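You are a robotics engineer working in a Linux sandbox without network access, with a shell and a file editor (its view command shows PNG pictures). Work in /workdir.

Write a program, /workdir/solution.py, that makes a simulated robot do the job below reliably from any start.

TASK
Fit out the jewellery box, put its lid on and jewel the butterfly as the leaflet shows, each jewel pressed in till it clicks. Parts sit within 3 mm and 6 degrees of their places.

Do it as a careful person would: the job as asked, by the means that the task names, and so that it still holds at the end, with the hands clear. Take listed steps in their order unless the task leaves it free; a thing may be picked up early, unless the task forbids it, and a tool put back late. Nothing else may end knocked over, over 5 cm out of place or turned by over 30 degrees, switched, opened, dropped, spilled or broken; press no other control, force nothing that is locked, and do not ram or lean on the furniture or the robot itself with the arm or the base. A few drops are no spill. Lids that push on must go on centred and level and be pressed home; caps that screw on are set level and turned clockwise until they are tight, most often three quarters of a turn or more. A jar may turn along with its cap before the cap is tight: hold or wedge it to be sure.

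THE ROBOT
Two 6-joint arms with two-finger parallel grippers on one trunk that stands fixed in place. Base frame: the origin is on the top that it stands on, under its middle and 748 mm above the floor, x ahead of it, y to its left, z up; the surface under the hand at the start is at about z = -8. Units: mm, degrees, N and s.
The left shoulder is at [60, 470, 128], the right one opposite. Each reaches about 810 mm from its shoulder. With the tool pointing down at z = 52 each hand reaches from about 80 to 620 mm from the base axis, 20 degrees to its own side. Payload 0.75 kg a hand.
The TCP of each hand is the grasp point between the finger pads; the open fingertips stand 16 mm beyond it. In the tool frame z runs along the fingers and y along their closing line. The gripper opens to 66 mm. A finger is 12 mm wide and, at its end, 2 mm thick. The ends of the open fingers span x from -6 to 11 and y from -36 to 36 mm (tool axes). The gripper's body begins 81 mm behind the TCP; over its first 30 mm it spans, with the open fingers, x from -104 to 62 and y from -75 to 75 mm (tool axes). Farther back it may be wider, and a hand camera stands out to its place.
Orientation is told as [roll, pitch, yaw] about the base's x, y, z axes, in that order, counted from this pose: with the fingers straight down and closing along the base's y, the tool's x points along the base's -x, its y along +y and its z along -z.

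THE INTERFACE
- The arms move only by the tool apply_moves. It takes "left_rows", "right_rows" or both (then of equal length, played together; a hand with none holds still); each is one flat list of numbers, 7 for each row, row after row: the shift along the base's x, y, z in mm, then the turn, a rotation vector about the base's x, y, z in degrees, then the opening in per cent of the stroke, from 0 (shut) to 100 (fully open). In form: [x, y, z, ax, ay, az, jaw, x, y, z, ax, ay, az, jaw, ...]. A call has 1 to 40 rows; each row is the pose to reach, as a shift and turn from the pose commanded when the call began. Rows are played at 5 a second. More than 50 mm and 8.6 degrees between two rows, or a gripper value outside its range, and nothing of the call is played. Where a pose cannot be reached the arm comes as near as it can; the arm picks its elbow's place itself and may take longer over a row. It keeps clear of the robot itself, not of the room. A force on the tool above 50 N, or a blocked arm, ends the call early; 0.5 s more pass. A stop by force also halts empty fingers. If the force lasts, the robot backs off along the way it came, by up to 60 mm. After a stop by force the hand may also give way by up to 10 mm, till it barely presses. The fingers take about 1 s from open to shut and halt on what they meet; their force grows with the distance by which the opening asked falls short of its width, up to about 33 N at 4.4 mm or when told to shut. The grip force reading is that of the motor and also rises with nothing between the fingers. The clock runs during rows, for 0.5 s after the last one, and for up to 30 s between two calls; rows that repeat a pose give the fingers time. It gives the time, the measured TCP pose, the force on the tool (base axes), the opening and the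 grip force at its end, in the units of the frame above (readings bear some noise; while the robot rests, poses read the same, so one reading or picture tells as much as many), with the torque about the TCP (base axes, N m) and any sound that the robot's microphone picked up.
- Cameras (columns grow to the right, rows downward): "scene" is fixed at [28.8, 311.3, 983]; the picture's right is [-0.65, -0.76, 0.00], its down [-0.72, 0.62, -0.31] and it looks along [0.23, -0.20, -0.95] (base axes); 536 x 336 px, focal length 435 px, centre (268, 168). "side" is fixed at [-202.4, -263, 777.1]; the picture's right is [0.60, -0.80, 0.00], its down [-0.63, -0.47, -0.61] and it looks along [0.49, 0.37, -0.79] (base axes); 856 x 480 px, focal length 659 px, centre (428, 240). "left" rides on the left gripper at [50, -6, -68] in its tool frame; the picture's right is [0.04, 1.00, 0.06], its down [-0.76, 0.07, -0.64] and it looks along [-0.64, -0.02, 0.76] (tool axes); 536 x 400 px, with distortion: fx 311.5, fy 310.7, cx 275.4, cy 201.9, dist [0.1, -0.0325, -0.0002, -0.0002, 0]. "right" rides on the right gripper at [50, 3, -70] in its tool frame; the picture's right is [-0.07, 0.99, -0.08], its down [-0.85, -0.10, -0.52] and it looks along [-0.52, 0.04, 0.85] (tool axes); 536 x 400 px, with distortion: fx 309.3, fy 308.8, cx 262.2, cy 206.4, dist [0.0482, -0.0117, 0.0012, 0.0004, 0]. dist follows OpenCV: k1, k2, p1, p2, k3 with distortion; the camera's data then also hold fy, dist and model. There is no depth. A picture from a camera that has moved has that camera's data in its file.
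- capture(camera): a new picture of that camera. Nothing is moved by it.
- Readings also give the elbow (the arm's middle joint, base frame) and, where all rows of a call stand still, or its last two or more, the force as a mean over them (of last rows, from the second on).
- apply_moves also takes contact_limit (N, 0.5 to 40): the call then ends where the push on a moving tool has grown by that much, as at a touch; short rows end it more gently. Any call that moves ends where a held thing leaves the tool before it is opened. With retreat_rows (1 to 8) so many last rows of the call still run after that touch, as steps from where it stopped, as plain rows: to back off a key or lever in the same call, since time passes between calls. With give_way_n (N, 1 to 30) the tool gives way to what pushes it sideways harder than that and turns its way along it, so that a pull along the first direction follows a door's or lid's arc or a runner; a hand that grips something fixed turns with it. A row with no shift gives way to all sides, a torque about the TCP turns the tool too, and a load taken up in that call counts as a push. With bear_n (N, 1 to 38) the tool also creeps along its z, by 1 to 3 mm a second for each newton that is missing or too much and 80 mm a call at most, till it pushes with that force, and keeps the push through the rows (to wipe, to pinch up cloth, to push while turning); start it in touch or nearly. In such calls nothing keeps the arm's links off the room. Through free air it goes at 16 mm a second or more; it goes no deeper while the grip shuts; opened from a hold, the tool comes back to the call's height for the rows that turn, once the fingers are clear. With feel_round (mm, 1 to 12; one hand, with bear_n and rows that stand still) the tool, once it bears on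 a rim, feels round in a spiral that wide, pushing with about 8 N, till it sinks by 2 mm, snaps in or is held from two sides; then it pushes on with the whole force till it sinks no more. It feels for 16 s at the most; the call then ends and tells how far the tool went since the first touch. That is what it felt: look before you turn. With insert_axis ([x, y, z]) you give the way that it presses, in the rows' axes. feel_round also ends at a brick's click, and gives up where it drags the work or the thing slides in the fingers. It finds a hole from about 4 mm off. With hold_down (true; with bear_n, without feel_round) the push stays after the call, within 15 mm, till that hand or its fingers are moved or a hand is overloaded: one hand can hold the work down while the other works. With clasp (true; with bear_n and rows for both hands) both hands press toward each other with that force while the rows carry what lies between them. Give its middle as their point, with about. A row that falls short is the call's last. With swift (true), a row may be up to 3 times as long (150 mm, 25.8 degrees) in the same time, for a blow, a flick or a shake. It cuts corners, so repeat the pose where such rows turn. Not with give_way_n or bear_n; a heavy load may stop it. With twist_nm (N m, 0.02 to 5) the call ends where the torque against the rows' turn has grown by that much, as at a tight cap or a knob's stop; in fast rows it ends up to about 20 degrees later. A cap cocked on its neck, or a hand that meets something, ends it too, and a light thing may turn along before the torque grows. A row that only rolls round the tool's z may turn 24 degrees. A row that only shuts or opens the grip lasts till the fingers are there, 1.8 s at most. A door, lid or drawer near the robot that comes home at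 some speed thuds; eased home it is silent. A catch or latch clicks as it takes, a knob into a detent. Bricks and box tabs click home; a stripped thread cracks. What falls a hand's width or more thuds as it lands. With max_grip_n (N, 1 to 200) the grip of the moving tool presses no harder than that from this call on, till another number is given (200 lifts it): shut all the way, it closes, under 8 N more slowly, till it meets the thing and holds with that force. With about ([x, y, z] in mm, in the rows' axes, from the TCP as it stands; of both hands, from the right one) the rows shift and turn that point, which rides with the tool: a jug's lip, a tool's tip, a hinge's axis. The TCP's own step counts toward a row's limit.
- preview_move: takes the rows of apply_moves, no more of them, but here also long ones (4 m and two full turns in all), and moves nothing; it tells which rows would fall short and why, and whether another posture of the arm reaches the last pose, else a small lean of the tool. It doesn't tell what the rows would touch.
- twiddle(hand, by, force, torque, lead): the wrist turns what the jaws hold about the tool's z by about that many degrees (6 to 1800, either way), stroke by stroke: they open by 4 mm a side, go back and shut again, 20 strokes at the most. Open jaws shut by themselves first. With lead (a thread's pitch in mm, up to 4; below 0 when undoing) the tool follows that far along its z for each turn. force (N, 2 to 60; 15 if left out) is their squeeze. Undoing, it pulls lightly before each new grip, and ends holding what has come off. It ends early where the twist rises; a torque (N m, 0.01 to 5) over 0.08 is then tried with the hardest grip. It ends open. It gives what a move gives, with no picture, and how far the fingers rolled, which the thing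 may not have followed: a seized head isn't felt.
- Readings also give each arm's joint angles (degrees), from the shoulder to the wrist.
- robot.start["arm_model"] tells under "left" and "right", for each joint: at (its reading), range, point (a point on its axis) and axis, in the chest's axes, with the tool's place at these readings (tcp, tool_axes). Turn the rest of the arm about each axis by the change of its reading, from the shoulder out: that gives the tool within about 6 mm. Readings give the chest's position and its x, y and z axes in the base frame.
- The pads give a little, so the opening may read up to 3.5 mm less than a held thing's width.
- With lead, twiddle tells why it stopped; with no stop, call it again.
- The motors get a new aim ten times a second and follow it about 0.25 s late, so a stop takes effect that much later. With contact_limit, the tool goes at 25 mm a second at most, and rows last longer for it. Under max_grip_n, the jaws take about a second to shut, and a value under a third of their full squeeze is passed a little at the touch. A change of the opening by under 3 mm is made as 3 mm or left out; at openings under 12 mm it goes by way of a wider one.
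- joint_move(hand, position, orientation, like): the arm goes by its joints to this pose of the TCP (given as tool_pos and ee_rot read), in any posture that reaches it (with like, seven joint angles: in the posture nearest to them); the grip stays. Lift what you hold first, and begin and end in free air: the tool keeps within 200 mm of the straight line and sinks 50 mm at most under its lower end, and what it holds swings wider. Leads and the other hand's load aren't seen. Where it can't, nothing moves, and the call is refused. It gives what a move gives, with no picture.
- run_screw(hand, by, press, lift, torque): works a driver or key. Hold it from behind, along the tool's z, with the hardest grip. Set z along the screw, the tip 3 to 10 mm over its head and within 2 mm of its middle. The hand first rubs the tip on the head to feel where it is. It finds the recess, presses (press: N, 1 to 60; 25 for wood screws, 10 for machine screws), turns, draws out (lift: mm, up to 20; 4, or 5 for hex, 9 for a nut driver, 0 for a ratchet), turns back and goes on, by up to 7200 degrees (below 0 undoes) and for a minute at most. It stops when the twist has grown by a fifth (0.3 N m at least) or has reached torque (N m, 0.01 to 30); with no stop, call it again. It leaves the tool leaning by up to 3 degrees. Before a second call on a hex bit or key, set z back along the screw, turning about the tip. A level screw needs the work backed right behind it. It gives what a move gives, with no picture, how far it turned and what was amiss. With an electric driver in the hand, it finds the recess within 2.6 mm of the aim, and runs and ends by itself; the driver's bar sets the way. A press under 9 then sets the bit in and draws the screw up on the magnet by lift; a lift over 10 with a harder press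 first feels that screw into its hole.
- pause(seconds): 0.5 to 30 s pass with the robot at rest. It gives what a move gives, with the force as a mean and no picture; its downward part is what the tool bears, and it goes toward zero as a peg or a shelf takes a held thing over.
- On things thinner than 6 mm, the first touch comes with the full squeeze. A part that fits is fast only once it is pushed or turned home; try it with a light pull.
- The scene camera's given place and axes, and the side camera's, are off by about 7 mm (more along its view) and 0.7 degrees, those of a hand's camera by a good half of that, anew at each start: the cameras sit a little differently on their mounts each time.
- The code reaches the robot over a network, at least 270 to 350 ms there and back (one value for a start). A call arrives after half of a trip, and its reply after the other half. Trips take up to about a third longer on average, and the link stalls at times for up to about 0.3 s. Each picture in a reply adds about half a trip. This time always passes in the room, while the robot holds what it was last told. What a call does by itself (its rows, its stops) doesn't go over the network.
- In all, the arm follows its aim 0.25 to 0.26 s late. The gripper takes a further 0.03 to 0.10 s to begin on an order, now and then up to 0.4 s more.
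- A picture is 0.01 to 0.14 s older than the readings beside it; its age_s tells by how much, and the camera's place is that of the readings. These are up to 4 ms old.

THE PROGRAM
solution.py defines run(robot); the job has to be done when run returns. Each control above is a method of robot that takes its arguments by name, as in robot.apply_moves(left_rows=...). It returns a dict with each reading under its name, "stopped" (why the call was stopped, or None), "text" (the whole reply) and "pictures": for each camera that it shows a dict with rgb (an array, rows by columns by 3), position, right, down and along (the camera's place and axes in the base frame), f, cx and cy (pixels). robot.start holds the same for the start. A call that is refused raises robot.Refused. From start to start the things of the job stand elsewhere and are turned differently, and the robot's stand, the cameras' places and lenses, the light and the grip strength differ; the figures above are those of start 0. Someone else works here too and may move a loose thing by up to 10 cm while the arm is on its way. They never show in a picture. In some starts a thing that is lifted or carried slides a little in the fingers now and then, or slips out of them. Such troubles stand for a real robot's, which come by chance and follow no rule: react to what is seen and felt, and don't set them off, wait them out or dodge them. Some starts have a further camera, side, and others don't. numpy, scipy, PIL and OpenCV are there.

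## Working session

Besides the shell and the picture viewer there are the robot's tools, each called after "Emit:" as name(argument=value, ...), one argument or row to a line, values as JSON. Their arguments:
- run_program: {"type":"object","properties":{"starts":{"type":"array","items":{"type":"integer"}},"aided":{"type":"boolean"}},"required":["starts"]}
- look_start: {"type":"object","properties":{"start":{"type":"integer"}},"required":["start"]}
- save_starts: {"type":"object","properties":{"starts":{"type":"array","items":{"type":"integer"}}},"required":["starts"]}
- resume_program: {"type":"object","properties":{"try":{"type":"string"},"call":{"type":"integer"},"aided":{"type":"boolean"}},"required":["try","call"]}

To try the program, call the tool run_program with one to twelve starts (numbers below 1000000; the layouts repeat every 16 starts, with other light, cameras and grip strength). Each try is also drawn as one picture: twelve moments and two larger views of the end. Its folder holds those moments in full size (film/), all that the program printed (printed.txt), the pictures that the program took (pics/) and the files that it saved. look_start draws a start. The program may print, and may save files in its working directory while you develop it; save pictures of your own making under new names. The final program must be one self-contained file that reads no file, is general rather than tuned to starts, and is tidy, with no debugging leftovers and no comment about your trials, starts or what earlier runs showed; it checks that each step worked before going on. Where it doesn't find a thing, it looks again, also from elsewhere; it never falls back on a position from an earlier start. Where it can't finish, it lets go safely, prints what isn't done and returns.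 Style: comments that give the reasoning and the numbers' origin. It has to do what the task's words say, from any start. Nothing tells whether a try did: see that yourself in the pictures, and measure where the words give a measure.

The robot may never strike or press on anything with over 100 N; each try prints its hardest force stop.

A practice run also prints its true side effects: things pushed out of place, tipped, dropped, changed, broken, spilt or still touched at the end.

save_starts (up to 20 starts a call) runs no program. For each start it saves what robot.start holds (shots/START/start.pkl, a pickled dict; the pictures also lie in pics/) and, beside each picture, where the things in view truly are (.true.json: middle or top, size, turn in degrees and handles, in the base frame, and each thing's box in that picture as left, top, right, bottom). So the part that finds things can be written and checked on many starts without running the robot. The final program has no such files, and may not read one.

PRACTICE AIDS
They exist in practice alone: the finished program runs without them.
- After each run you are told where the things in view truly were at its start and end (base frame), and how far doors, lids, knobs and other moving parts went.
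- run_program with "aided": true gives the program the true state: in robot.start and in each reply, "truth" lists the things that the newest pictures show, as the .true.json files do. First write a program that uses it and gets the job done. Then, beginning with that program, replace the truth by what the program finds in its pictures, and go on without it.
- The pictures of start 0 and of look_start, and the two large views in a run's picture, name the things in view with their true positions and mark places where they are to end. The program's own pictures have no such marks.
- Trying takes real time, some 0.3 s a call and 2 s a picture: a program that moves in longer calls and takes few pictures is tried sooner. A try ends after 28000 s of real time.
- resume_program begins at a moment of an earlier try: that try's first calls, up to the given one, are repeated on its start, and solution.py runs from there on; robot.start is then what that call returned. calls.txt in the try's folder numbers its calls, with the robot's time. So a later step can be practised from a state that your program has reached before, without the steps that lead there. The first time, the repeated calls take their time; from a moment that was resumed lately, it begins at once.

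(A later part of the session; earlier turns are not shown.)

```bash
cd /workdir && wc -l src/* && cat src/10_geometry* src/20_arm*
```

```text
  105 src/10_geometry.py
  245 src/20_arm.py
  325 src/30_view.py
  136 src/40_shapes.py
  311 src/45_things.py
  229 src/50_bench.py
  158 src/60_stock.py
   76 src/70_plan.py
  192 src/80_fit.py
 1777 total
import copy
import itertools
from collections import namedtuple
from functools import partial

import cv2
import numpy as np
from scipy.interpolate import CubicSpline
from scipy.linalg import block_diag
from scipy.optimize import least_squares
from scipy.spatial.transform import Rotation

# ---------------------------------------------------------------------------------------------
# Geometry. Lengths are in mm and angles in degrees; a pose is a 4 x 4 matrix.
# ---------------------------------------------------------------------------------------------

X, Y, Z = np.eye(3)


def unit(v):
    v = np.asarray(v, float)
    return v / np.maximum(np.linalg.norm(v, axis=-1, keepdims=True), 1e-9)


def norm(v):
    return np.linalg.norm(v, axis=-1)


def wrap(angle, period=360.0):
    return (angle + period / 2) % period - period / 2


def rot_y(angle):
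    c, s = np.cos(np.radians(angle)), np.sin(np.radians(angle))
    return np.array([[c, 0, s], [0, 1, 0], [-s, 0, c]])


def rot_z(angle):
    c, s = np.cos(np.radians(angle)), np.sin(np.radians(angle))
    return np.array([[c, -s, 0], [s, c, 0], [0, 0, 1]])


def rot(vector):
    return cv2.Rodrigues(np.radians(np.asarray(vector, float)))[0]


def rot_vector(R):
    return Rotation.from_matrix(R).as_rotvec(degrees=True)


def pose(position=(0, 0, 0), R=np.eye(3)):
    T = np.eye(4)
    T[:3, :3], T[:3, 3] = R, position
    return T


def inverse(T):
    return pose(-T[:3, :3].T @ T[:3, 3], T[:3, :3].T)


def apply(T, points):
    return np.asarray(points, float) @ T[:3, :3].T + T[:3, 3]


def shifted(T, shift):
    return pose(T[:3, 3] + shift, T[:3, :3])


def twist_pose(twist):
    """The pose for a shift and a rotation vector, six numbers."""
    return pose(twist[:3], rot(twist[3:]))


def pose_twist(T):
    return np.r_[T[:3, 3], rot_vector(T[:3, :3])]


def heading(vector):
    return np.degrees(np.arctan2(vector[1], vector[0]))


def angle_between(a, b):
    return np.degrees(np.arccos(np.clip(unit(a) @ unit(b), -1, 1)))


def grid(xs, ys, zs=(0,)):
    return np.array(list(itertools.product(xs, ys, zs)), float)


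def bounds(points, margin=0.0):
    return np.array([points.min(0) - margin, points.max(0) + margin])


def ring(radius, count, z=0.0):
    a = np.arange(count) * 2 * np.pi / count
    return np.c_[radius * np.cos(a), radius * np.sin(a), np.full(count, z)]


def tilt(T):
    return angle_between(T[:3, 2], Z)


def level(T):
    """The pose, set upright by the shortest turn."""
    return pose(T[:3, 3], rot(unit(np.cross(T[:3, 2] + 1e-6 * X, Z)) * tilt(T)) @ T[:3, :3])

# ---------------------------------------------------------------------------------------------
# The arms.
# ---------------------------------------------------------------------------------------------

class Trouble(Exception):
    """A step went wrong. Whoever catches this looks again and starts the step afresh."""


FINGERS_DOWN = np.diag([-1.0, 1.0, -1.0])
STROKE = 66.0
JOINTS = [0, 1, 3, 4, 5, 6]              # the third of the seven joint readings is a dummy
ELBOW_BEND = 11.23                       # the upper arm leans forward by this at zero (from arm_model)
# From stepping each joint to and fro: its stiffness in N m per degree, and how far friction holds it off its
# command when it bears no load. The arm sags as if this weight (N) hung on its fingertips.
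STIFFNESS = np.array([1.5, 3.2, 3.8, 1.5, 1.5, 0.2])
PLAY = np.array([0.15, 0.1, 0.15, 0.15, 0.27, 0.15])
WEIGHT = 7.0
TIP = np.array([2.0, 0.0, 16.0])         # between the very ends of the fingers (tool frame)
# The gripper's rails, the bracket on one side of them and the camera on the other.
HAND_POINTS = np.vstack([grid((-35, 35), (-75, -35, 0, 35, 75), (-70,)), grid((-104, -70), (-30, 30), (-81, -140)),
                         grid((40, 70), (-20, 20), (-55,))])


class Arm:
    """One arm: its kinematics, its errors, and moves that make up for its friction."""

    def __init__(self, robot, name):
        self.robot, self.name = robot, name
        model = robot.start["arm_model"][name]
        points = np.array(model["point"])
        self.side = np.sign(model["axis"][0][2])                 # the left arm is the mirror image
        self.shoulder = points[1] + robot.start["chest position"]
        self.upper, self.fore = norm(points[3] - points[1]), norm(points[5] - points[3])
        self.hand = norm(model["tcp"] - points[5])
        self.limits = np.array(model["range"])[JOINTS]
        self.errors = np.zeros(18)       # zero errors of the joints, twist of the shoulder, twist of the hand
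        self.learnt = np.zeros((2, 6))   # further lag of each joint going up and going down
        self.opening = STROKE
        self.load = self.grasp = self.hold = None    # the part in the fingers, and its pose in the tool's frame
        self.clicks = 0
        self.read(robot.start)
        self.aim, self.aim_known = self.command(self.q, 0), False
        self.mount = inverse(self.chain(self.q)[0]) @ View(robot.start["pictures"][name]).pose

    def chain(self, q):
        """The tool's pose as the motors tell it, with a point on each joint's axis and that axis."""
        waist = rot_z(self.side * q[0])
        elbow = self.shoulder + (waist @ rot_y(q[1] + ELBOW_BEND))[:, 2] * self.upper
        fore = waist @ rot_y(q[1] + q[2]) @ rot_z(self.side * q[3])
        wrist = elbow + fore[:, 2] * self.fore
        tool = fore @ rot_y(q[4]) @ rot_z(self.side * q[5])
        axes = [self.side * Z, waist[:, 1], waist[:, 1], self.side * fore[:, 2], fore[:, 1], self.side * tool[:, 2]]
        return pose(wrist + tool[:, 2] * self.hand, tool), [self.shoulder] * 2 + [elbow] + [wrist] * 3, axes

    def unchain(self, T, least_bend=0.0):
        """The joints for such a pose, elbow up and wrist bent down. Out of reach, it comes as near as it can."""
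        wrist = T[:3, 3] - T[:3, 2] * self.hand - self.shoulder
        cosine = np.clip((wrist @ wrist - self.upper ** 2 - self.fore ** 2) / (2 * self.upper * self.fore), -1, 1)
        bend = max(np.arccos(cosine), np.radians(least_bend))
        lean = np.arctan2(norm(wrist[:2]), wrist[2]) - np.arctan2(self.fore * np.sin(bend),
                                                                 self.upper + self.fore * cosine)
        M = (rot_z(heading(wrist)) @ rot_y(np.degrees(lean + bend))).T @ T[:3, :3]
        return np.array([self.side * heading(wrist), np.degrees(lean) - ELBOW_BEND, np.degrees(bend) + ELBOW_BEND,
                         self.side * heading(M[:, 2]), angle_between(M[:, 2], Z),
                         self.side * heading((-M[2, 0], M[2, 1]))])

    def tool(self, q=None, errors=None):
        """Where the fingers truly are at these joint readings."""
        errors = self.errors if errors is None else errors
        T = shifted(self.chain((self.q if q is None else q) + errors[:6])[0], -self.shoulder)
        return shifted(twist_pose(errors[6:12]) @ T @ twist_pose(errors[12:]), self.shoulder)

    def joints_for(self, T):
        zeros, base, hand = self.errors.reshape(3, 6)
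        T = inverse(twist_pose(base)) @ shifted(T, -self.shoulder) @ inverse(twist_pose(hand))
        return self.unchain(shifted(T, self.shoulder), least_bend=12) - zeros

    def margin(self, T):
        """By how many degrees this pose is clear of the joints' limits; below zero it is out of reach."""
        q = self.joints_for(T)
        own_base = (norm((T[:3, 3] - self.shoulder)[:2]) - 170) / 3
        # A nearly straight elbow or wrist makes small moves of the tool into large ones of the joints.
        return min((q - self.limits[:, 0]).min() - 2, (self.limits[:, 1] - q).min() - 2,
                   q[2] - ELBOW_BEND - 22, q[4] - 20, own_base)

    def read(self, reply):
        turn = Rotation.from_euler("xyz", reply[self.name + "_ee_rot"], degrees=True).as_matrix()
        self.q = self.unchain(pose(reply[self.name + "_tool_pos"], turn @ FINGERS_DOWN))
        self.gap = reply[self.name + "_finger_gap"]
        self.push = reply[self.name + "_wrist_force"][2]
        self.reply = reply

    def lowest(self, T):
        """The height of the lowest point of the hand, and of what it holds, at this pose."""
        held = [apply(self.hold, self.load.hull)] if self.load else []
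        return apply(T, np.vstack([TIP, HAND_POINTS] + held))[:, 2].min()

    def rehome(self, T):
        """Go to a pose in free air by an absolute command, so that the commanded pose is known."""
        self.aim = self.command(self.joints_for(T), 0)
        T = self.chain(self.aim)[0]
        turn = Rotation.from_matrix(T[:3, :3] @ FINGERS_DOWN).as_euler("xyz", degrees=True)
        self.read(self.robot.joint_move(hand=self.name, position=T[:3, 3].tolist(), orientation=turn.tolist(),
                                        like=np.insert(self.aim, 2, 0).tolist()))
        self.aim_known = True

    def play(self, aims, **options):
        """Command these joint angles one after the other, a row each (more where a step is too long)."""
        steps, last = [], self.aim
        for aim in aims:
            twist = pose_twist(inverse(self.chain(last)[0]) @ self.chain(aim)[0])
            count = int(max(norm(twist[:3]) / 46, norm(twist[3:]) / 8.2)) + 1
            steps += list(np.linspace(last, aim, count + 1)[1:])
            last = aim
        for first in range(0, len(steps), 40):
            start, rows = self.chain(self.aim)[0], []
            for aim in steps[first:first + 40]:
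                T = self.chain(aim)[0]
                rows += [*(T - start)[:3, 3], *rot_vector(T[:3, :3] @ start[:3, :3].T), 100 * self.opening / STROKE]
            reply = self.robot.apply_moves(**{self.name + "_rows": [float(v) for v in rows]}, **options)
            self.read(reply)
            self.aim = aim
            self.clicks += sum("snap" in line or "click" in line
                               for line in reply["text"].splitlines() if "heard" in line)
            if reply["stopped"] or "out of reach" in reply["text"]:
                self.aim, self.aim_known = self.q, False
                raise Trouble(f"the {self.name} arm fell short: {reply['stopped'] or 'out of reach'}")

    def command(self, q, way):
        """What to command for the joints to come to these angles, each going its way (+1, -1, or 0 if unknown)."""
        sag = self.yielding(-WEIGHT * Z, q)
        return q - sag + way * (PLAY + 0.6 * np.abs(sag)) - np.abs(way) * np.where(way > 0, *self.learnt)

    def follow(self, path, learn=True):
        """Lead the joints along a path. In free air, what each then falls short by is made up for next time."""
        anchor, way, aims = self.q, np.zeros(6), [self.aim]
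        for q in path:
            going = (np.abs(q - anchor) > 0.1) | ((q - anchor) * way > 0)
            way, anchor = np.where(going, np.sign(q - anchor), way), np.where(going, q, anchor)
            aims.append(np.where(going, self.command(q, way), aims[-1]))
        self.play(aims[1:] + aims[-1:])
        if learn:
            self.learnt += 0.35 * np.clip(self.q - path[-1], -0.4, 0.4) * [way > 0, way < 0]
            self.learnt = self.learnt.clip(-0.6, 0.6)

    def swing(self, *poses):
        """A long move through free air, slowing toward its end: on straight lines, turning as the joints can."""
        path = [self.q]
        for T in poses:
            first, last = path[-1], self.joints_for(T)
            start, end = self.tool(first), self.tool(last)
            count = round(max(norm((end - start)[:3, 3]) / 38, norm(last - first) / 9) + 0.45)
            for share in np.arange(1, count + 1) / count:
                q = first + (last - first) * share
                straight = pose((start + (end - start) * share)[:3, 3], self.tool(q)[:3, :3])
                straight[2, 3] += (1 - share) * self.lowest(start) + share * self.lowest(end) - self.lowest(straight)
                path.append(self.joints_for(straight) if self.margin(straight) > 0 else q)
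        if len(path) > 1:
            self.follow(path[1:-1] + [0.25 * path[-2] + 0.75 * path[-1], path[-1]])

    def glide(self, *poses, step=12.0, learn=True):
        """Straight moves of up to so many mm a row. They end slowly, since the joints overshoot a quick stop."""
        path, left = [], 0.0
        for start, end in list(zip((self.tool(), *poses), poses))[::-1]:
            twist = pose_twist(inverse(start) @ end)
            length = rest = max(norm(twist[:3]), 2 * norm(twist[3:]), 0.1)
            while rest > 0:
                path.append(self.joints_for(start @ twist_pose(twist * rest / length)))
                stride = min(step, 1.4 + 0.3 * left)
                rest, left = rest - stride, left + stride
        self.follow(path[::-1], learn)

    def settle(self, T, within=0.7):
        """Get onto a pose. Tiny steps only make the joints stick and slip, so each try is a new, steady run-up."""
        goal = self.joints_for(T)
        for _ in range(6):
            miss = apply(T, TIP) - apply(self.tool(), TIP)
            twisted = abs(pose_twist(inverse(self.tool()) @ T)[5]) > 0.7 * within
            if norm(miss * (1, 1, 0.4)) < within and not twisted:
                return
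            aside = abs(np.cross(unit(T[:3, 3] - self.shoulder), miss)[2]) > 0.6 * within
            run_up = self.joints_for(shifted(T, Z * 7)) - goal + np.array([0.8, 0, 0, -1.4, 0, 0]) * aside
            run_up[5] += 1.4 * (aside or twisted)
            self.follow([goal + run_up * share for share in (0.6, 1, 1, 0.8, 0.6, 0.4, 0.2, 0)])

    def over(self, T):
        """How high the tool is over a pose."""
        return self.tool()[2, 3] - T[2, 3]

    def lower(self, T, least=-4.0):
        """Go down toward a pose, 3 mm at a time, till the tool trails as if something bore it with 4 N."""
        height, give = self.over(T), self.over(self.tool(self.q + self.yielding(-4 * Z, self.q)))
        while least < self.over(T) < height + give:
            height = min(height, self.over(T)) - 3
            self.glide(shifted(T, Z * height), step=2, learn=False)

    def bear(self, force):
        """Push straight down with about this force (N), by leading each joint by as much as it gives under it."""
        aim = self.command(self.q, 0) + self.yielding(-Z * force, self.q)
        self.play([(self.aim + aim) / 2, aim, aim])

    def jaws(self, opening, **options):
        self.opening = min(opening, STROKE)
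        self.play([self.aim] * 2, **options)

    def yielding(self, force, q):
        """How far the joints give way to a force on the fingertips."""
        T, points, axes = self.chain(q + self.errors[:6])
        return np.cross(axes, apply(T, TIP) - points) @ force / 1000 / STIFFNESS

    def look(self):
        view = View(self.robot.capture(camera=self.name)["pictures"][self.name])
        view.arm, view.q, view.gap = self, self.q, self.gap
        self.register(view)
        if self.load:
            self.load.pose = self.tool() @ self.hold
        return view

    def register(self, view):
        """Give a picture of this hand its true pose, and blank the fingers out."""
        view.pose = self.tool(view.q) @ self.mount
        view.free[:] = 1
        # Behind the outline a finger swells into its carriage, which fills the picture's corner.
        outline = np.vstack([(24, 90, -38), (22, 40, -38), FINGER, (-32, 8, -64), (-32, 150, -64)]) + Y * view.gap / 2
        for points in (outline, outline * MIRROR_Y):
            chain = line_edges(points, spacing=1.0, closed=True)[0]
            pixels = view.pixels(apply(inverse(self.mount), chain)).round().astype(np.int32)
            cv2.fillPoly(view.free, [pixels], 0)
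            cv2.polylines(view.free, [pixels], True, 0, 5)

    def fit_mount(self, views):
        """Find the camera's true place on the hand from the fingers' outline; it errs most along its view."""
        targets = [(view, lambda eye, gap=view.gap: finger_edges(gap),
                    lambda twist: inverse(self.mount @ twist_pose(twist))) for view in views]
        for view in views:
            view.free[:] = 1
        spread = np.diag([3, 3, 6, 0.3, 0.3, 0.3]) ** 2
        best = max((fit_edges(targets, spread, (32, 16, 8, 4, 2), np.r_[start, 0, 0, 0])
                    for start in grid((-3, 3), (0,), (-10, 0, 10))), key=lambda fit: fit.found)
        if best.share < 0.6:
            raise Trouble(f"the {self.name} camera does not see its fingers")
        self.mount = self.mount @ twist_pose(best.values)
        for view in views:
            self.register(view)
```

```bash
cd /workdir && cat src/30_view* src/40_shapes*
```

```text
# ---------------------------------------------------------------------------------------------
# Pictures, and fitting the edges of a known shape to them.
# ---------------------------------------------------------------------------------------------

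# Kinds of edge, and the mix of red, green and blue that shows each.
ANY, BRIGHTER, REDDER, PINK, PURPLE, BLUE, TEAL = range(7)
CONTRASTS = np.array([[0, 0, 0], [0.33, 0.33, 0.33], [0.9, -0.7, 0],
                      [0.89, -1.34, 0.45], [0.5, -1.37, 0.87], [-0.64, -0.13, 0.77], [-1, 1, 0]], np.float32)
# The stones' hues as the cameras see them: log(red / green) + i log(blue / green).
HUES = {PINK: 0.52 + 0.26j, PURPLE: 0.35 + 0.6j, BLUE: -0.29 + 0.35j, TEAL: -0.75 + 0.02j}


class View:
    """A picture with its lens, and the best guess of where the camera was."""

    def __init__(self, picture):
        self.rgb = np.asarray(picture["rgb"], np.float32)
        self.focal = np.array([picture["f"], picture.get("fy", picture["f"])])
        # The given centre counts from the picture's corner, OpenCV from the first pixel's middle.
        self.centre = np.array([picture["cx"], picture["cy"]]) - 0.5
        self.dist = np.array(picture.get("dist", np.zeros(5)), float)
        axes = np.array([picture["right"], picture["down"], picture["along"]]).T
        self.pose = pose(picture["position"], Rotation.from_matrix(axes).as_matrix())
        self.free = np.ones(self.rgb.shape[:2], np.uint8)      # 0 where the hand hides the room

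    def pixels(self, points):
        """Where points of the camera's frame appear; those far out of sight land off the picture."""
        depth = np.maximum(points[..., 2], 1.0)
        x, y = points[..., 0] / depth, points[..., 1] / depth
        k1, k2, p1, p2 = self.dist[:4]
        r2 = np.minimum(x * x + y * y, 2.0)
        bend = 1 + k1 * r2 + k2 * r2 * r2 + 2 * np.clip(p1 * y + p2 * x, -0.05, 0.05)
        return np.stack([x * bend + p2 * r2, y * bend + p1 * r2], -1) * self.focal + self.centre

    def trace(self, T, points, directions):
        """The pixels of edge points of a shape at this pose in the camera's frame, and the normals to their left."""
        pixels = self.pixels(apply(T, points))
        return pixels, unit(self.pixels(apply(T, points + 0.1 * directions)) - pixels)[:, ::-1] * [1, -1]

    def project(self, points):
        return self.pixels(apply(inverse(self.pose), points))

    def shows(self, pixels):
        return sample(self.free, pixels, cv2.INTER_NEAREST) > 0

    def without(self, things):
        """The same view with these things blanked out."""
        view = copy.copy(self)
        view.free = self.free.copy()
        for thing in things:
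            outline = cv2.convexHull(self.project(apply(thing.pose, thing.hull)).clip(-9999, 9999).astype(np.int32))
            cv2.fillConvexPoly(view.free, outline, 0)
            cv2.polylines(view.free, [outline], True, 0, 3)
        return view


def sample(image, pixels, how=cv2.INTER_LINEAR):
    """The image's values at an array of pixel positions; 0 outside it."""
    where = np.asarray(pixels, np.float32)
    shape = where.shape[:-1] + image.shape[2:]
    if where.size == 0:
        return np.zeros(shape, image.dtype)
    where = np.clip(where, -99, 9999).reshape(len(where) if where.ndim > 2 else 1, -1, 2)
    return cv2.remap(image, where, None, how).reshape(shape)


def tint(rgb, colour):
    """From 0 to 1, how well pixels have a jewel's colour; for ANY, the grey of its metal."""
    light = np.log(rgb + 20)
    hue = light[..., 0] - light[..., 1] + 1j * (light[..., 2] - light[..., 1])
    if colour == ANY:
        return np.clip(1.2 - np.abs(hue - 0.02 - 0.05j) / 0.22, 0, 1)
    return np.clip((hue / HUES[colour]).real - 1.3 * np.abs((hue / HUES[colour]).imag), 0, 1)


def clear_step(rgb, kind):
    """How large a step has to be to count as clear: dark wood shows only faint ones, and hues go by ratios."""
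    return np.where(kind >= PINK, (rgb + 20) / 8, np.sqrt(rgb.mean(-1, keepdims=True) + 20))


def slopes(rgb, seen, kind, blur):
    """A map of the steps: vectors of a length up to 1, across each. Where it may go either way, angles count twice."""
    rgb = cv2.GaussianBlur(rgb, (0, 0), 0.8)
    slope = cv2.Sobel(rgb, -1, 1, 0, scale=0.25) + 1j * cv2.Sobel(rgb, -1, 0, 1, scale=0.25)
    slope /= clear_step(rgb, kind)
    slope = (slope ** 2).mean(2) if kind == ANY else slope @ CONTRASTS[kind]
    slope *= cv2.erode(seen.astype(np.uint8), np.ones((7, 7))) / (np.abs(slope) + 0.7)
    return cv2.GaussianBlur(np.dstack([slope.real, slope.imag]).astype(np.float32), (0, 0), blur)


def wanted_slopes(normals, signs):
    """What that map has to show at edges with these normals."""
    way = normals @ [1, 1j]
    way = np.where(signs == ANY, way ** 2, way * np.sign(signs))
    return np.c_[way.real, way.imag].astype(np.float32)


def edge_candidates(view, pixels, normals, signs, reach):
    """The steps in colour along each normal: (offsets in pixels, strengths from 0 to 1).

    A sign tells what has to rise along the normal (or, with a minus, to fall).
    """
    offsets = np.arange(-reach - 1.5, reach + 1.6, 0.5)
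    line = pixels[:, None] + offsets[:, None] * normals[:, None]
    beside = normals[:, None, ::-1] * [1, -1]
    profile = sum(sample(view.rgb, line + k * beside, cv2.INTER_CUBIC) for k in (-1, 0, 1)) / 3
    step = profile[:, 3:] - profile[:, :-3]
    step /= clear_step(cv2.blur(profile, (15, 1))[:, 1:-2].clip(0), np.abs(signs)[:, None, None])
    size = np.einsum("nkc,nc->nk", step, CONTRASTS[np.abs(signs)] * np.sign(signs)[:, None])
    size = np.where(signs[:, None] == ANY, norm(step) / np.sqrt(3), size)
    seen = view.shows(line)
    before, here, after = size[:, :-2], size[:, 1:-1], size[:, 2:]
    peak = (here > before) & (here >= after) & (here > 0.25) & seen[:, :-5] & seen[:, 5:]
    fine = 0.25 * (before - after) / np.minimum(before - 2 * here + after, -1e-6)
    strength = np.where(peak, here ** 2 / (here ** 2 + 1.0), 0)
    best = np.argsort(-strength, axis=1)[:, :5]
    return (np.take_along_axis(offsets[2:-3] + 0.25 + fine * peak, best, 1),
            np.take_along_axis(strength, best, 1))


class Fit:
    """What fit_edges found: the values, and the number and the share of edges seen."""

    def __init__(self, values, found, sought):
        self.values, self.found = values, found
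        self.share = found / max(sought, 1)


def fit_edges(targets, covariance, reaches, start=None):
    """Adjust some values till the edges of shapes fall on steps in the pictures.

    A target is (view, edges, place): place(values) is the shape's pose in the camera's frame, and
    edges(eye) gives the points, directions and signs of the edges that an eye at that point of the
    shape's frame sees. The values are expected near zero, with that covariance. Every point is drawn
    to all steps near it, softly; the reach (pixels) and the softness shrink from round to round.
    """
    prior = np.linalg.inv(covariance)
    count = len(prior)
    values = np.zeros(count) if start is None else np.array(start, float)
    for reach in reaches:
        rows, offsets, strengths = [], [], []
        for view, edges, place in targets:
            T = place(values)
            points, directions, signs = edges(inverse(T)[:3, 3])
            pixels, normals = view.trace(T, points, directions)
            keep = view.shows(pixels - 2 * normals) & view.shows(pixels + 2 * normals)
            if keep.sum() < 3:
                continue
            points, pixels, normals = points[keep], pixels[keep], normals[keep]
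            moves = [view.pixels(apply(place(values + 0.01 * e), points)) - pixels for e in np.eye(count)]
            rows.append(np.einsum("kni,ni->nk", np.array(moves), normals) / 0.01)
            offset, strength = edge_candidates(view, pixels, normals, signs[keep], reach)
            offsets.append(offset)
            strengths.append(strength)
        if not rows:
            return Fit(values, 0, 0)
        rows, offsets, strengths = np.vstack(rows), np.vstack(offsets), np.vstack(strengths)
        change = np.zeros(count)
        for softness in np.geomspace(reach / 2, reach / 4, 8):
            miss = offsets - (rows @ change)[:, None]
            pull = strengths * np.exp(-0.5 * (miss / softness) ** 2)
            pull /= pull.sum(1, keepdims=True) + 0.3
            # Neighbouring points err together, so each counts as if it were a pixel or more off.
            pull /= max(softness, 1.0) ** 2
            information = rows.T @ (rows * pull.sum(1, keepdims=True))
            change = np.linalg.solve(information + prior, rows.T @ (pull * offsets).sum(1) - prior @ values)
        values = values + change
    hits = (np.abs(offsets - (rows @ change)[:, None]) < 1.0) & (strengths > 0.1)
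    return Fit(values, hits.any(1).sum(), len(rows))


def line_edges(corners, sign=ANY, spacing=4.0, closed=False):
    """Edge points along a chain of corners. The sign tells what is more on the left of the way, as it is seen."""
    corners = np.array(corners, float)
    sides = np.diff(np.vstack([corners, corners[:closed]]), axis=0)
    ends = np.round(np.cumsum(norm(sides)) / spacing).astype(int)
    counts = np.diff(ends, prepend=0)
    side = np.repeat(np.arange(len(sides)), counts)
    shares = 1 - (ends[side] - np.arange(len(side)) - 0.5) / counts[side]
    return corners[side] + sides[side] * shares[:, None], unit(sides)[side], np.full(len(side), sign)


def rectangle_edges(half_x, half_y, z, sign=ANY, spacing=4.0):
    corners = [(half_x, half_y, z), (-half_x, half_y, z), (-half_x, -half_y, z), (half_x, -half_y, z)]
    return line_edges(corners, sign, spacing, closed=True)


def circle_edges(centre, radius, count, sign=ANY):
    spokes = ring(1, count)
    return np.asarray(centre) + radius * spokes, np.cross(Z, spokes), np.full(count, sign)


def join(*edges):
    return tuple(np.concatenate(part) for part in zip(*edges))


def select(edges, keep):
    return tuple(part[keep] for part in edges)


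def unhidden(edges, eye, blocks):
    """Those edge points that no block (lowest corner, highest corner) hides from the eye."""
    points = edges[0]
    ray = eye - points + 1e-9
    keep = np.ones(len(points), bool)
    for low, high in blocks:
        a, b = (np.add(low, 0.1) - points) / ray, (np.add(high, -0.1) - points) / ray
        keep &= np.minimum(a, b).max(1).clip(0) > np.maximum(a, b).min(1)
    return select(edges, keep)


class Outline:
    """The outline of a convex body, given by points on it, as an eye sees it."""

    def __init__(self, points, eye):
        right = unit(np.cross(Z + 1e-4 * X, eye))
        self.eye, self.axes = eye, np.c_[right, np.cross(unit(eye), right), -unit(eye)]
        self.corners = points[cv2.convexHull(self.flat(points).astype(np.float32), returnPoints=False)[:, 0]]

    def flat(self, points):
        seen = (points - self.eye) @ self.axes
        return seen[:, :2] / seen[:, 2:] * norm(self.eye)

    def edges(self, sign, spacing):
        return line_edges(self.corners, sign, spacing, closed=True)

    def covers(self, edges):
        corners = self.flat(self.corners)
        inward = unit(np.roll(corners, -1, 0) - corners)[:, ::-1] * [-1, 1]
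        return (self.flat(edges[0]) @ inward.T - (corners * inward).sum(1) > -0.01).all(1)


def level_grid(middle, cell, count):
    steps = (np.arange(count) - (count - 1) / 2) * cell
    return np.stack(np.broadcast_arrays(steps[:, None], steps, 0), -1) + middle


def top_down(view, places):
    """The picture as it lies on a grid of places, and which of them are seen."""
    pixels = view.project(places)
    return sample(view.rgb, pixels), view.shows(pixels)


def spots(flat, places, colour, largest):
    """(strength, place) of the lone spots of a colour, up to a width, that top-down pictures agree on."""
    def disc(width):
        return cv2.getStructuringElement(cv2.MORPH_ELLIPSE, (int(width / cell) | 1,) * 2)

    cell, total = places[1, 0, 0] - places[0, 0, 0], 0
    for rgb, seen in flat:
        # Closing fills in glints and grooves, the small opening wipes out lines, the large one is the background.
        tinted = cv2.morphologyEx(np.float32(tint(rgb, colour) * seen), cv2.MORPH_CLOSE, disc(6))
        behind = cv2.dilate(cv2.erode(np.where(seen, tinted, 1), disc(largest)) * seen, disc(largest))
        total = total + (cv2.morphologyEx(tinted, cv2.MORPH_OPEN, disc(10 if colour == ANY else 2)) - behind).clip(0)
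    mean = cv2.GaussianBlur(np.float32(total / (sum(seen for _, seen in flat) + 0.5)), (0, 0), largest / 8 / cell)
    peaks = np.argwhere((mean == cv2.dilate(mean, disc(0.8 * largest))) & (mean > 0.06))
    around = sample(mean, peaks[:, None, ::-1] + ring(0.62 * largest / cell, 24)[:, :2])
    return [(mean[i, j] - np.sort(rim)[-2], places[i, j]) for (i, j), rim in zip(peaks, around)]


def scan(views, edges, middle, radius, yaws, cell, count=3):
    """The best few level poses of a shape around a point, by how well its level edges meet steps.

    Gives (score, pose) pairs. The shape's origin stays at the point's height.
    """
    points, directions, signs = select(edges, np.abs(edges[1][:, 2]) < 0.01)
    half, rim = int(radius / cell), int(norm(points[:, :2]).max() / cell) + 2
    size, width = 2 * (half + rim) + 1, 2 * half + 1
    fields = {}
    for z, kind in set(zip(points[:, 2], np.abs(signs))):
        flat = [top_down(view, level_grid(middle + Z * z, cell / 2, 2 * size)) for view in views]
        field = sum(slopes(rgb, seen, kind, 1.2) for rgb, seen in flat) / (sum(seen for _, seen in flat) + 1)[..., None]
        fields[z, kind] = cv2.split(cv2.resize(field.astype(np.float32), (size, size), interpolation=cv2.INTER_AREA))
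    scores = np.zeros((len(yaws), width, width), np.float32)
    for score, yaw in zip(scores, yaws):
        corners = (points @ rot_z(yaw).T / cell).round().astype(int) + rim
        wanted = wanted_slopes((directions @ rot_z(yaw + 90).T)[:, [1, 0]], signs)
        for (i, j, _), z, sign, weights in zip(corners, points[:, 2], signs, wanted):
            for weight, field in zip(weights, fields[z, abs(sign)]):
                score += weight * field[i:i + width, j:j + width]
    scores /= len(points)
    found = []
    for _ in range(count):
        k, i, j = np.unravel_index(scores.argmax(), scores.shape)
        found.append((scores[k, i, j], pose(np.add(middle, ((i - half) * cell, (j - half) * cell, 0)), rot_z(yaws[k]))))
        scores[max(k - 3, 0):k + 4, max(i - 3, 0):i + 4, max(j - 3, 0):j + 4] = -1
    return found


def match(views, edges, turns, places, blur):
    """For a small shape that may lie any way up: each turn at its best place, the best first."""
    middle, scores = places.mean(0), np.zeros((len(turns), len(places)))
    for view in views:
        fields, shifts = {}, (view.project(places) - view.project(middle))[:, None]
        for score, R in zip(scores, turns):
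            T = inverse(view.pose) @ pose(middle, R)
            points, directions, signs = edges(inverse(T)[:3, 3])
            pixels, normals = view.trace(T, points, directions)
            wanted = wanted_slopes(normals, signs)
            for kind in set(np.abs(signs)):
                if kind not in fields:
                    fields[kind] = slopes(view.rgb, view.free, kind, blur * view.focal[0] / norm(T[:3, 3]))
                these = np.abs(signs) == kind
                score += np.einsum("pek,ek->p", sample(fields[kind], pixels[these] + shifts), wanted[these])
            score -= 0.1 * view.shows(pixels).sum()            # or else the turn with the most edges wins
    return [pose(places[scores[k].argmax()], turns[k]) for k in np.argsort(-scores.max(1))]


def fit_pose(views, edges, T, spread, reaches, starts=((0, 0, 0),), axes=np.eye(4)):
    """Refine a shape's pose. Spread: how far it may be off along and about these axes (a pose in its own frame).

    The arm bends a little with its posture, so the pictures before the last may each be off by a millimetre.
    """
    def place(k, values):
        slip = values[6 + 2 * k:][:2] if k < len(views) - 1 else (0, 0)
        return shifted(seen[k] @ twist_pose(values[:6]) @ back, (*slip, 0))

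    seen, back = [inverse(view.pose) @ T @ axes for view in views], inverse(axes)
    targets = [(view, edges, partial(place, k)) for k, view in enumerate(views)]
    covariance = np.diag(np.r_[spread, np.full(2 * len(views) - 2, 0.5)] ** 2)
    fit = max((fit_edges(targets, covariance, reaches, np.r_[start, np.zeros(len(covariance) - len(start))])
               for start in starts), key=lambda fit: fit.found)
    fit.pose = T @ axes @ twist_pose(fit.values[:6]) @ back
    return fit

# ---------------------------------------------------------------------------------------------
# The kit. Its sizes are measured from rectified hand-camera pictures of the parts.
# ---------------------------------------------------------------------------------------------

# Box: origin under its middle, x along it, the clasp toward -y. Pairs of ribs form 5 mm slots.
BOX_X, BOX_Y, BOX_TOP, WALL, FLOOR, SLOT_X = 90.0, 65.0, 50.0, 9.0, 10.0, 28.7
INNER_X, INNER_Y = BOX_X - WALL, BOX_Y - WALL
BOX_BLOCKS = [((-BOX_X, -BOX_Y, 0), (BOX_X, -INNER_Y, BOX_TOP)), ((-BOX_X, INNER_Y, 0), (BOX_X, BOX_Y, BOX_TOP)),
              ((-BOX_X, -BOX_Y, 0), (-INNER_X, BOX_Y, BOX_TOP)), ((INNER_X, -BOX_Y, 0), (BOX_X, BOX_Y, BOX_TOP)),
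              ((-BOX_X, -BOX_Y, 0), (BOX_X, BOX_Y, FLOOR))]

# Lid: origin in the middle of the wings' face, the head toward +y. The body is its handle.
LID_HOLES = np.array([(side * x, y, 0) for x, y in ((30, 20), (26, -16), (58, 10), (62, 38), (50, -34))
                      for side in (1, -1)], float)
HOLE_RADIUS = 3.55
LID_FACE, LID_ON_BOX = 16.5, 60.5        # the face's height when the lid lies on the table, and on the box
HANDLE_BLOCK = ((-9, -36, 0), (9, 30, 23))
# A right wing: a point inside it, and the outline's distance from there at every 10 degrees.
WINGS = [((46, 26), [36.7, 38.3, 40.7, 44.0, 47.2, 45.6, 40.0, 35.3, 31.9, 29.5, 27.7, 26.5,
                     25.8, 25.5, 25.9, 26.9, 28.4, 30.4, 33.0, 36.0, 38.2, 41.5, 40.6, 35.8,
                     31.2, 28.9, 27.8, 27.6, 28.4, 30.1, 32.8, 35.0, 36.0, 35.7, 35.5, 35.9]),
         ((39, -27), [31.9, 30.7, 29.7, 28.1, 26.5, 24.8, 23.6, 23.1, 23.1, 23.7, 25.0, 27.2,
                      31.7, 36.1, 37.7, 33.4, 30.8, 29.4, 26.7, 24.5, 22.7, 21.7, 21.1, 21.2,
                      21.7, 22.9, 24.5, 26.5, 29.0, 31.6, 34.6, 36.4, 36.4, 35.9, 35.1, 33.6])]

# Board on which the parts come: origin under its middle; it has loose holes for the jewels' pegs.
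BOARD_X, BOARD_Y, BOARD_TOP = 102.0, 92.0, 11.0
BOARD_HOLES = grid((-84, -42, 0, 42, 84), (-72, -30), (BOARD_TOP,))

# Outline of the +y finger as its camera sees it (tool frame, jaws shut): back, tip, inner edge.
FINGER = np.array([(17.8, 25.5, -37.8), (7.0, 1.5, 16.1), (6.9, 0.1, 16.1), (-2.9, 0, 15.85), (-24.7, 6.1, -44.1)])
MIRROR_X, MIRROR_Y = np.array([-1, 1, 1]), np.array([1, -1, 1])


def with_mirror_image(edges, mirror):
    return join(edges, (edges[0] * mirror, -edges[1] * mirror, edges[2]))


def finger_edges(gap):
    return with_mirror_image(line_edges(FINGER + Y * gap / 2, -BRIGHTER, 1.5), MIRROR_Y)


def box_edges(eye):
    # The box's edges are rounded off, so they show a little inside its true size. The rim is seen against the
    # box's own darker side where that shows, else against the mat.
    points, directions, _ = rectangle_edges(BOX_X - 0.15, BOX_Y - 0.15, BOX_TOP)
    outward = np.cross(directions, Z)
    side_shows = ((eye - points) * outward).sum(1) > 0
    edges = [(points - 0.4 * outward * side_shows[:, None], directions, np.where(side_shows, BRIGHTER, REDDER)),
             rectangle_edges(INNER_X + 0.2, INNER_Y + 0.2, BOX_TOP),
             rectangle_edges(INNER_X + 0.2, INNER_Y + 0.2, FLOOR + 0.3, BRIGHTER),
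             rectangle_edges(BOX_X - 0.4, BOX_Y - 0.4, 1.8, REDDER, 8)]
    edges += [line_edges([corner, corner + Z * BOX_TOP])
              for corner in grid((-1, 1), (-1, 1)) * (BOX_X - 0.4, BOX_Y - 0.4, 0)]
    return unhidden(join(*edges), eye, [(np.add(low, 0.6), np.add(high, -0.6)) for low, high in BOX_BLOCKS])


def wing_edges():
    edges = []
    for middle, radii in WINGS:
        outline = CubicSpline(np.arange(37) * 10, radii + radii[:1], bc_type="periodic")
        points = ring(1, 72) * outline(np.arange(72) * 5)[:, None] + (*middle, 0)
        directions = unit(np.roll(points, -1, 0) - np.roll(points, 1, 0))
        # Close to the body the wings run into each other and have no outline.
        keep = (points[:, 0] > 13) & ((np.abs(points[:, 1]) > 5) | (points[:, 0] > 44))
        edges.append(select((points, directions, np.full(72, BRIGHTER)), keep))
    return with_mirror_image(join(*edges), MIRROR_X)


BUTTERFLY = join(wing_edges(), *[circle_edges(hole, HOLE_RADIUS, 12, -BRIGHTER) for hole in LID_HOLES])


def lid_edges(eye):
    return unhidden(BUTTERFLY, eye, [HANDLE_BLOCK])


def board_edges(eye):
    return join(rectangle_edges(BOARD_X, BOARD_Y, BOARD_TOP),
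                *[circle_edges(hole, HOLE_RADIUS, 12, -BRIGHTER) for hole in BOARD_HOLES])


# The loose parts have their origins in their middles.
DIVIDER_HALF, DIVIDER_TOP = 2.0, 14.0
PAD_HALVES = np.array([22.5, 25.0, 15.5])
PAD_BLOCK = grid((-22.5, 22.5), (-24.5, 24.5), (-15.5, 4.5))
BALL = np.vstack([ring(np.cos(a), 16, np.sin(a)) for a in np.radians([0, 22, 45, 68, 90])])
PAD_ROLLS = [np.vstack([BALL * 5.8 + corner for corner in grid((-16.5, 16.5), (y - 2.6, y + 2.6), (8.5,))])
             for y in (-16.7, 0, 16.7)]
# A jewel's origin is in the middle of its metal bezel; the peg is under that and the coloured crown on top.
BEZEL, PEG_RADIUS, PEG_END = 4.5, 3.0, 10.5
SMALL, LARGE = 9.0, 12.0


def divider_edges(half):
    """The light top face of a divider; that of the long one is parted by its notches."""
    notches = np.add.outer((-SLOT_X, SLOT_X), (-3.8, 3.8)).ravel() if half > 70 else []
    edges = []
    for a, b in np.reshape([-half, *notches, half], (-1, 2)):
        corners = np.array([(a, -1, 1), (b, -1, 1), (b, 1, 1), (a, 1, 1), (a, -1, 1)]) * (1, DIVIDER_HALF, DIVIDER_TOP)
        # Only the short ends tell where it is along its length, so their points lie closer.
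        edges += [line_edges(corners[k:k + 2], BRIGHTER, 0.7 if k % 2 else 4) for k in range(4)]
    return join(*edges)


def pad_edges(eye, in_cell=False):
    """The pad's purple outline, and its rolls, which are lighter than their grooves and than the gaps in its cell."""
    block = Outline(PAD_BLOCK, eye)
    rolls = [Outline(points, eye) for points in sorted(PAD_ROLLS, key=lambda points: norm(points.mean(0) - eye))]
    rim = block.edges(PURPLE, 2.5)
    edges = [] if in_cell else [select(rim, ~np.any([roll.covers(rim) for roll in rolls], 0))]
    for k, roll in enumerate(rolls):
        rim = roll.edges(PURPLE, 2.5)
        inner = np.any([other.covers(rim) for other in [block] + rolls[k + 1:]], 0) | in_cell
        rim[2][inner] = BRIGHTER
        hidden = [nearer.covers(rim) for nearer in rolls[:k]] + [inner & (eye[2] < 0.3 * norm(eye))]
        edges.append(select(rim, ~np.any(hidden, 0)))
    return join(*edges)


def jewel_edges(radius, colour, eye):
    stone, foot = radius - 1.1, 0.96 * radius
    crown = Outline(np.vstack([ring(stone, 32, BEZEL), ring(0.8 * stone, 16, BEZEL + 0.32 * radius),
                               ring(0.42 * stone, 8, BEZEL + 0.44 * radius)]), eye)
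    bezel = Outline(np.vstack([ring(radius, 32, BEZEL), ring(foot, 32, -BEZEL)]), eye)
    peg = Outline(np.vstack([ring(PEG_RADIUS, 16, -BEZEL), ring(PEG_RADIUS, 16, 1.4 - PEG_END),
                             ring(PEG_RADIUS - 1, 8, 0.4 - PEG_END)]), eye)
    top, middle, bottom = crown.edges(colour, 1.2), bezel.edges(ANY, 2.2), peg.edges(ANY, 1.8)
    if eye[2] > BEZEL:
        # Close to the bright rim, the bezel's own faint outline would be taken for it.
        by_rim = Outline(ring(radius + 1.5, 16, BEZEL), eye).covers(middle)
        return join(top, select(middle, ~by_rim), select(bottom, ~bezel.covers(bottom)))
    girdle = circle_edges(Z * BEZEL, radius, 48, colour)
    back = line_edges(ring(foot, 32, -BEZEL)[::-1], ANY, 1.4, closed=True)
    return join(select(top, ~bezel.covers(top)), select(girdle, crown.covers(girdle) & (girdle[0] @ (eye * [1, 1, 0]) > 0)),
                select(middle, np.abs(middle[0][:, 2]) < BEZEL - 0.1), select(back, ~peg.covers(back)), bottom)
```

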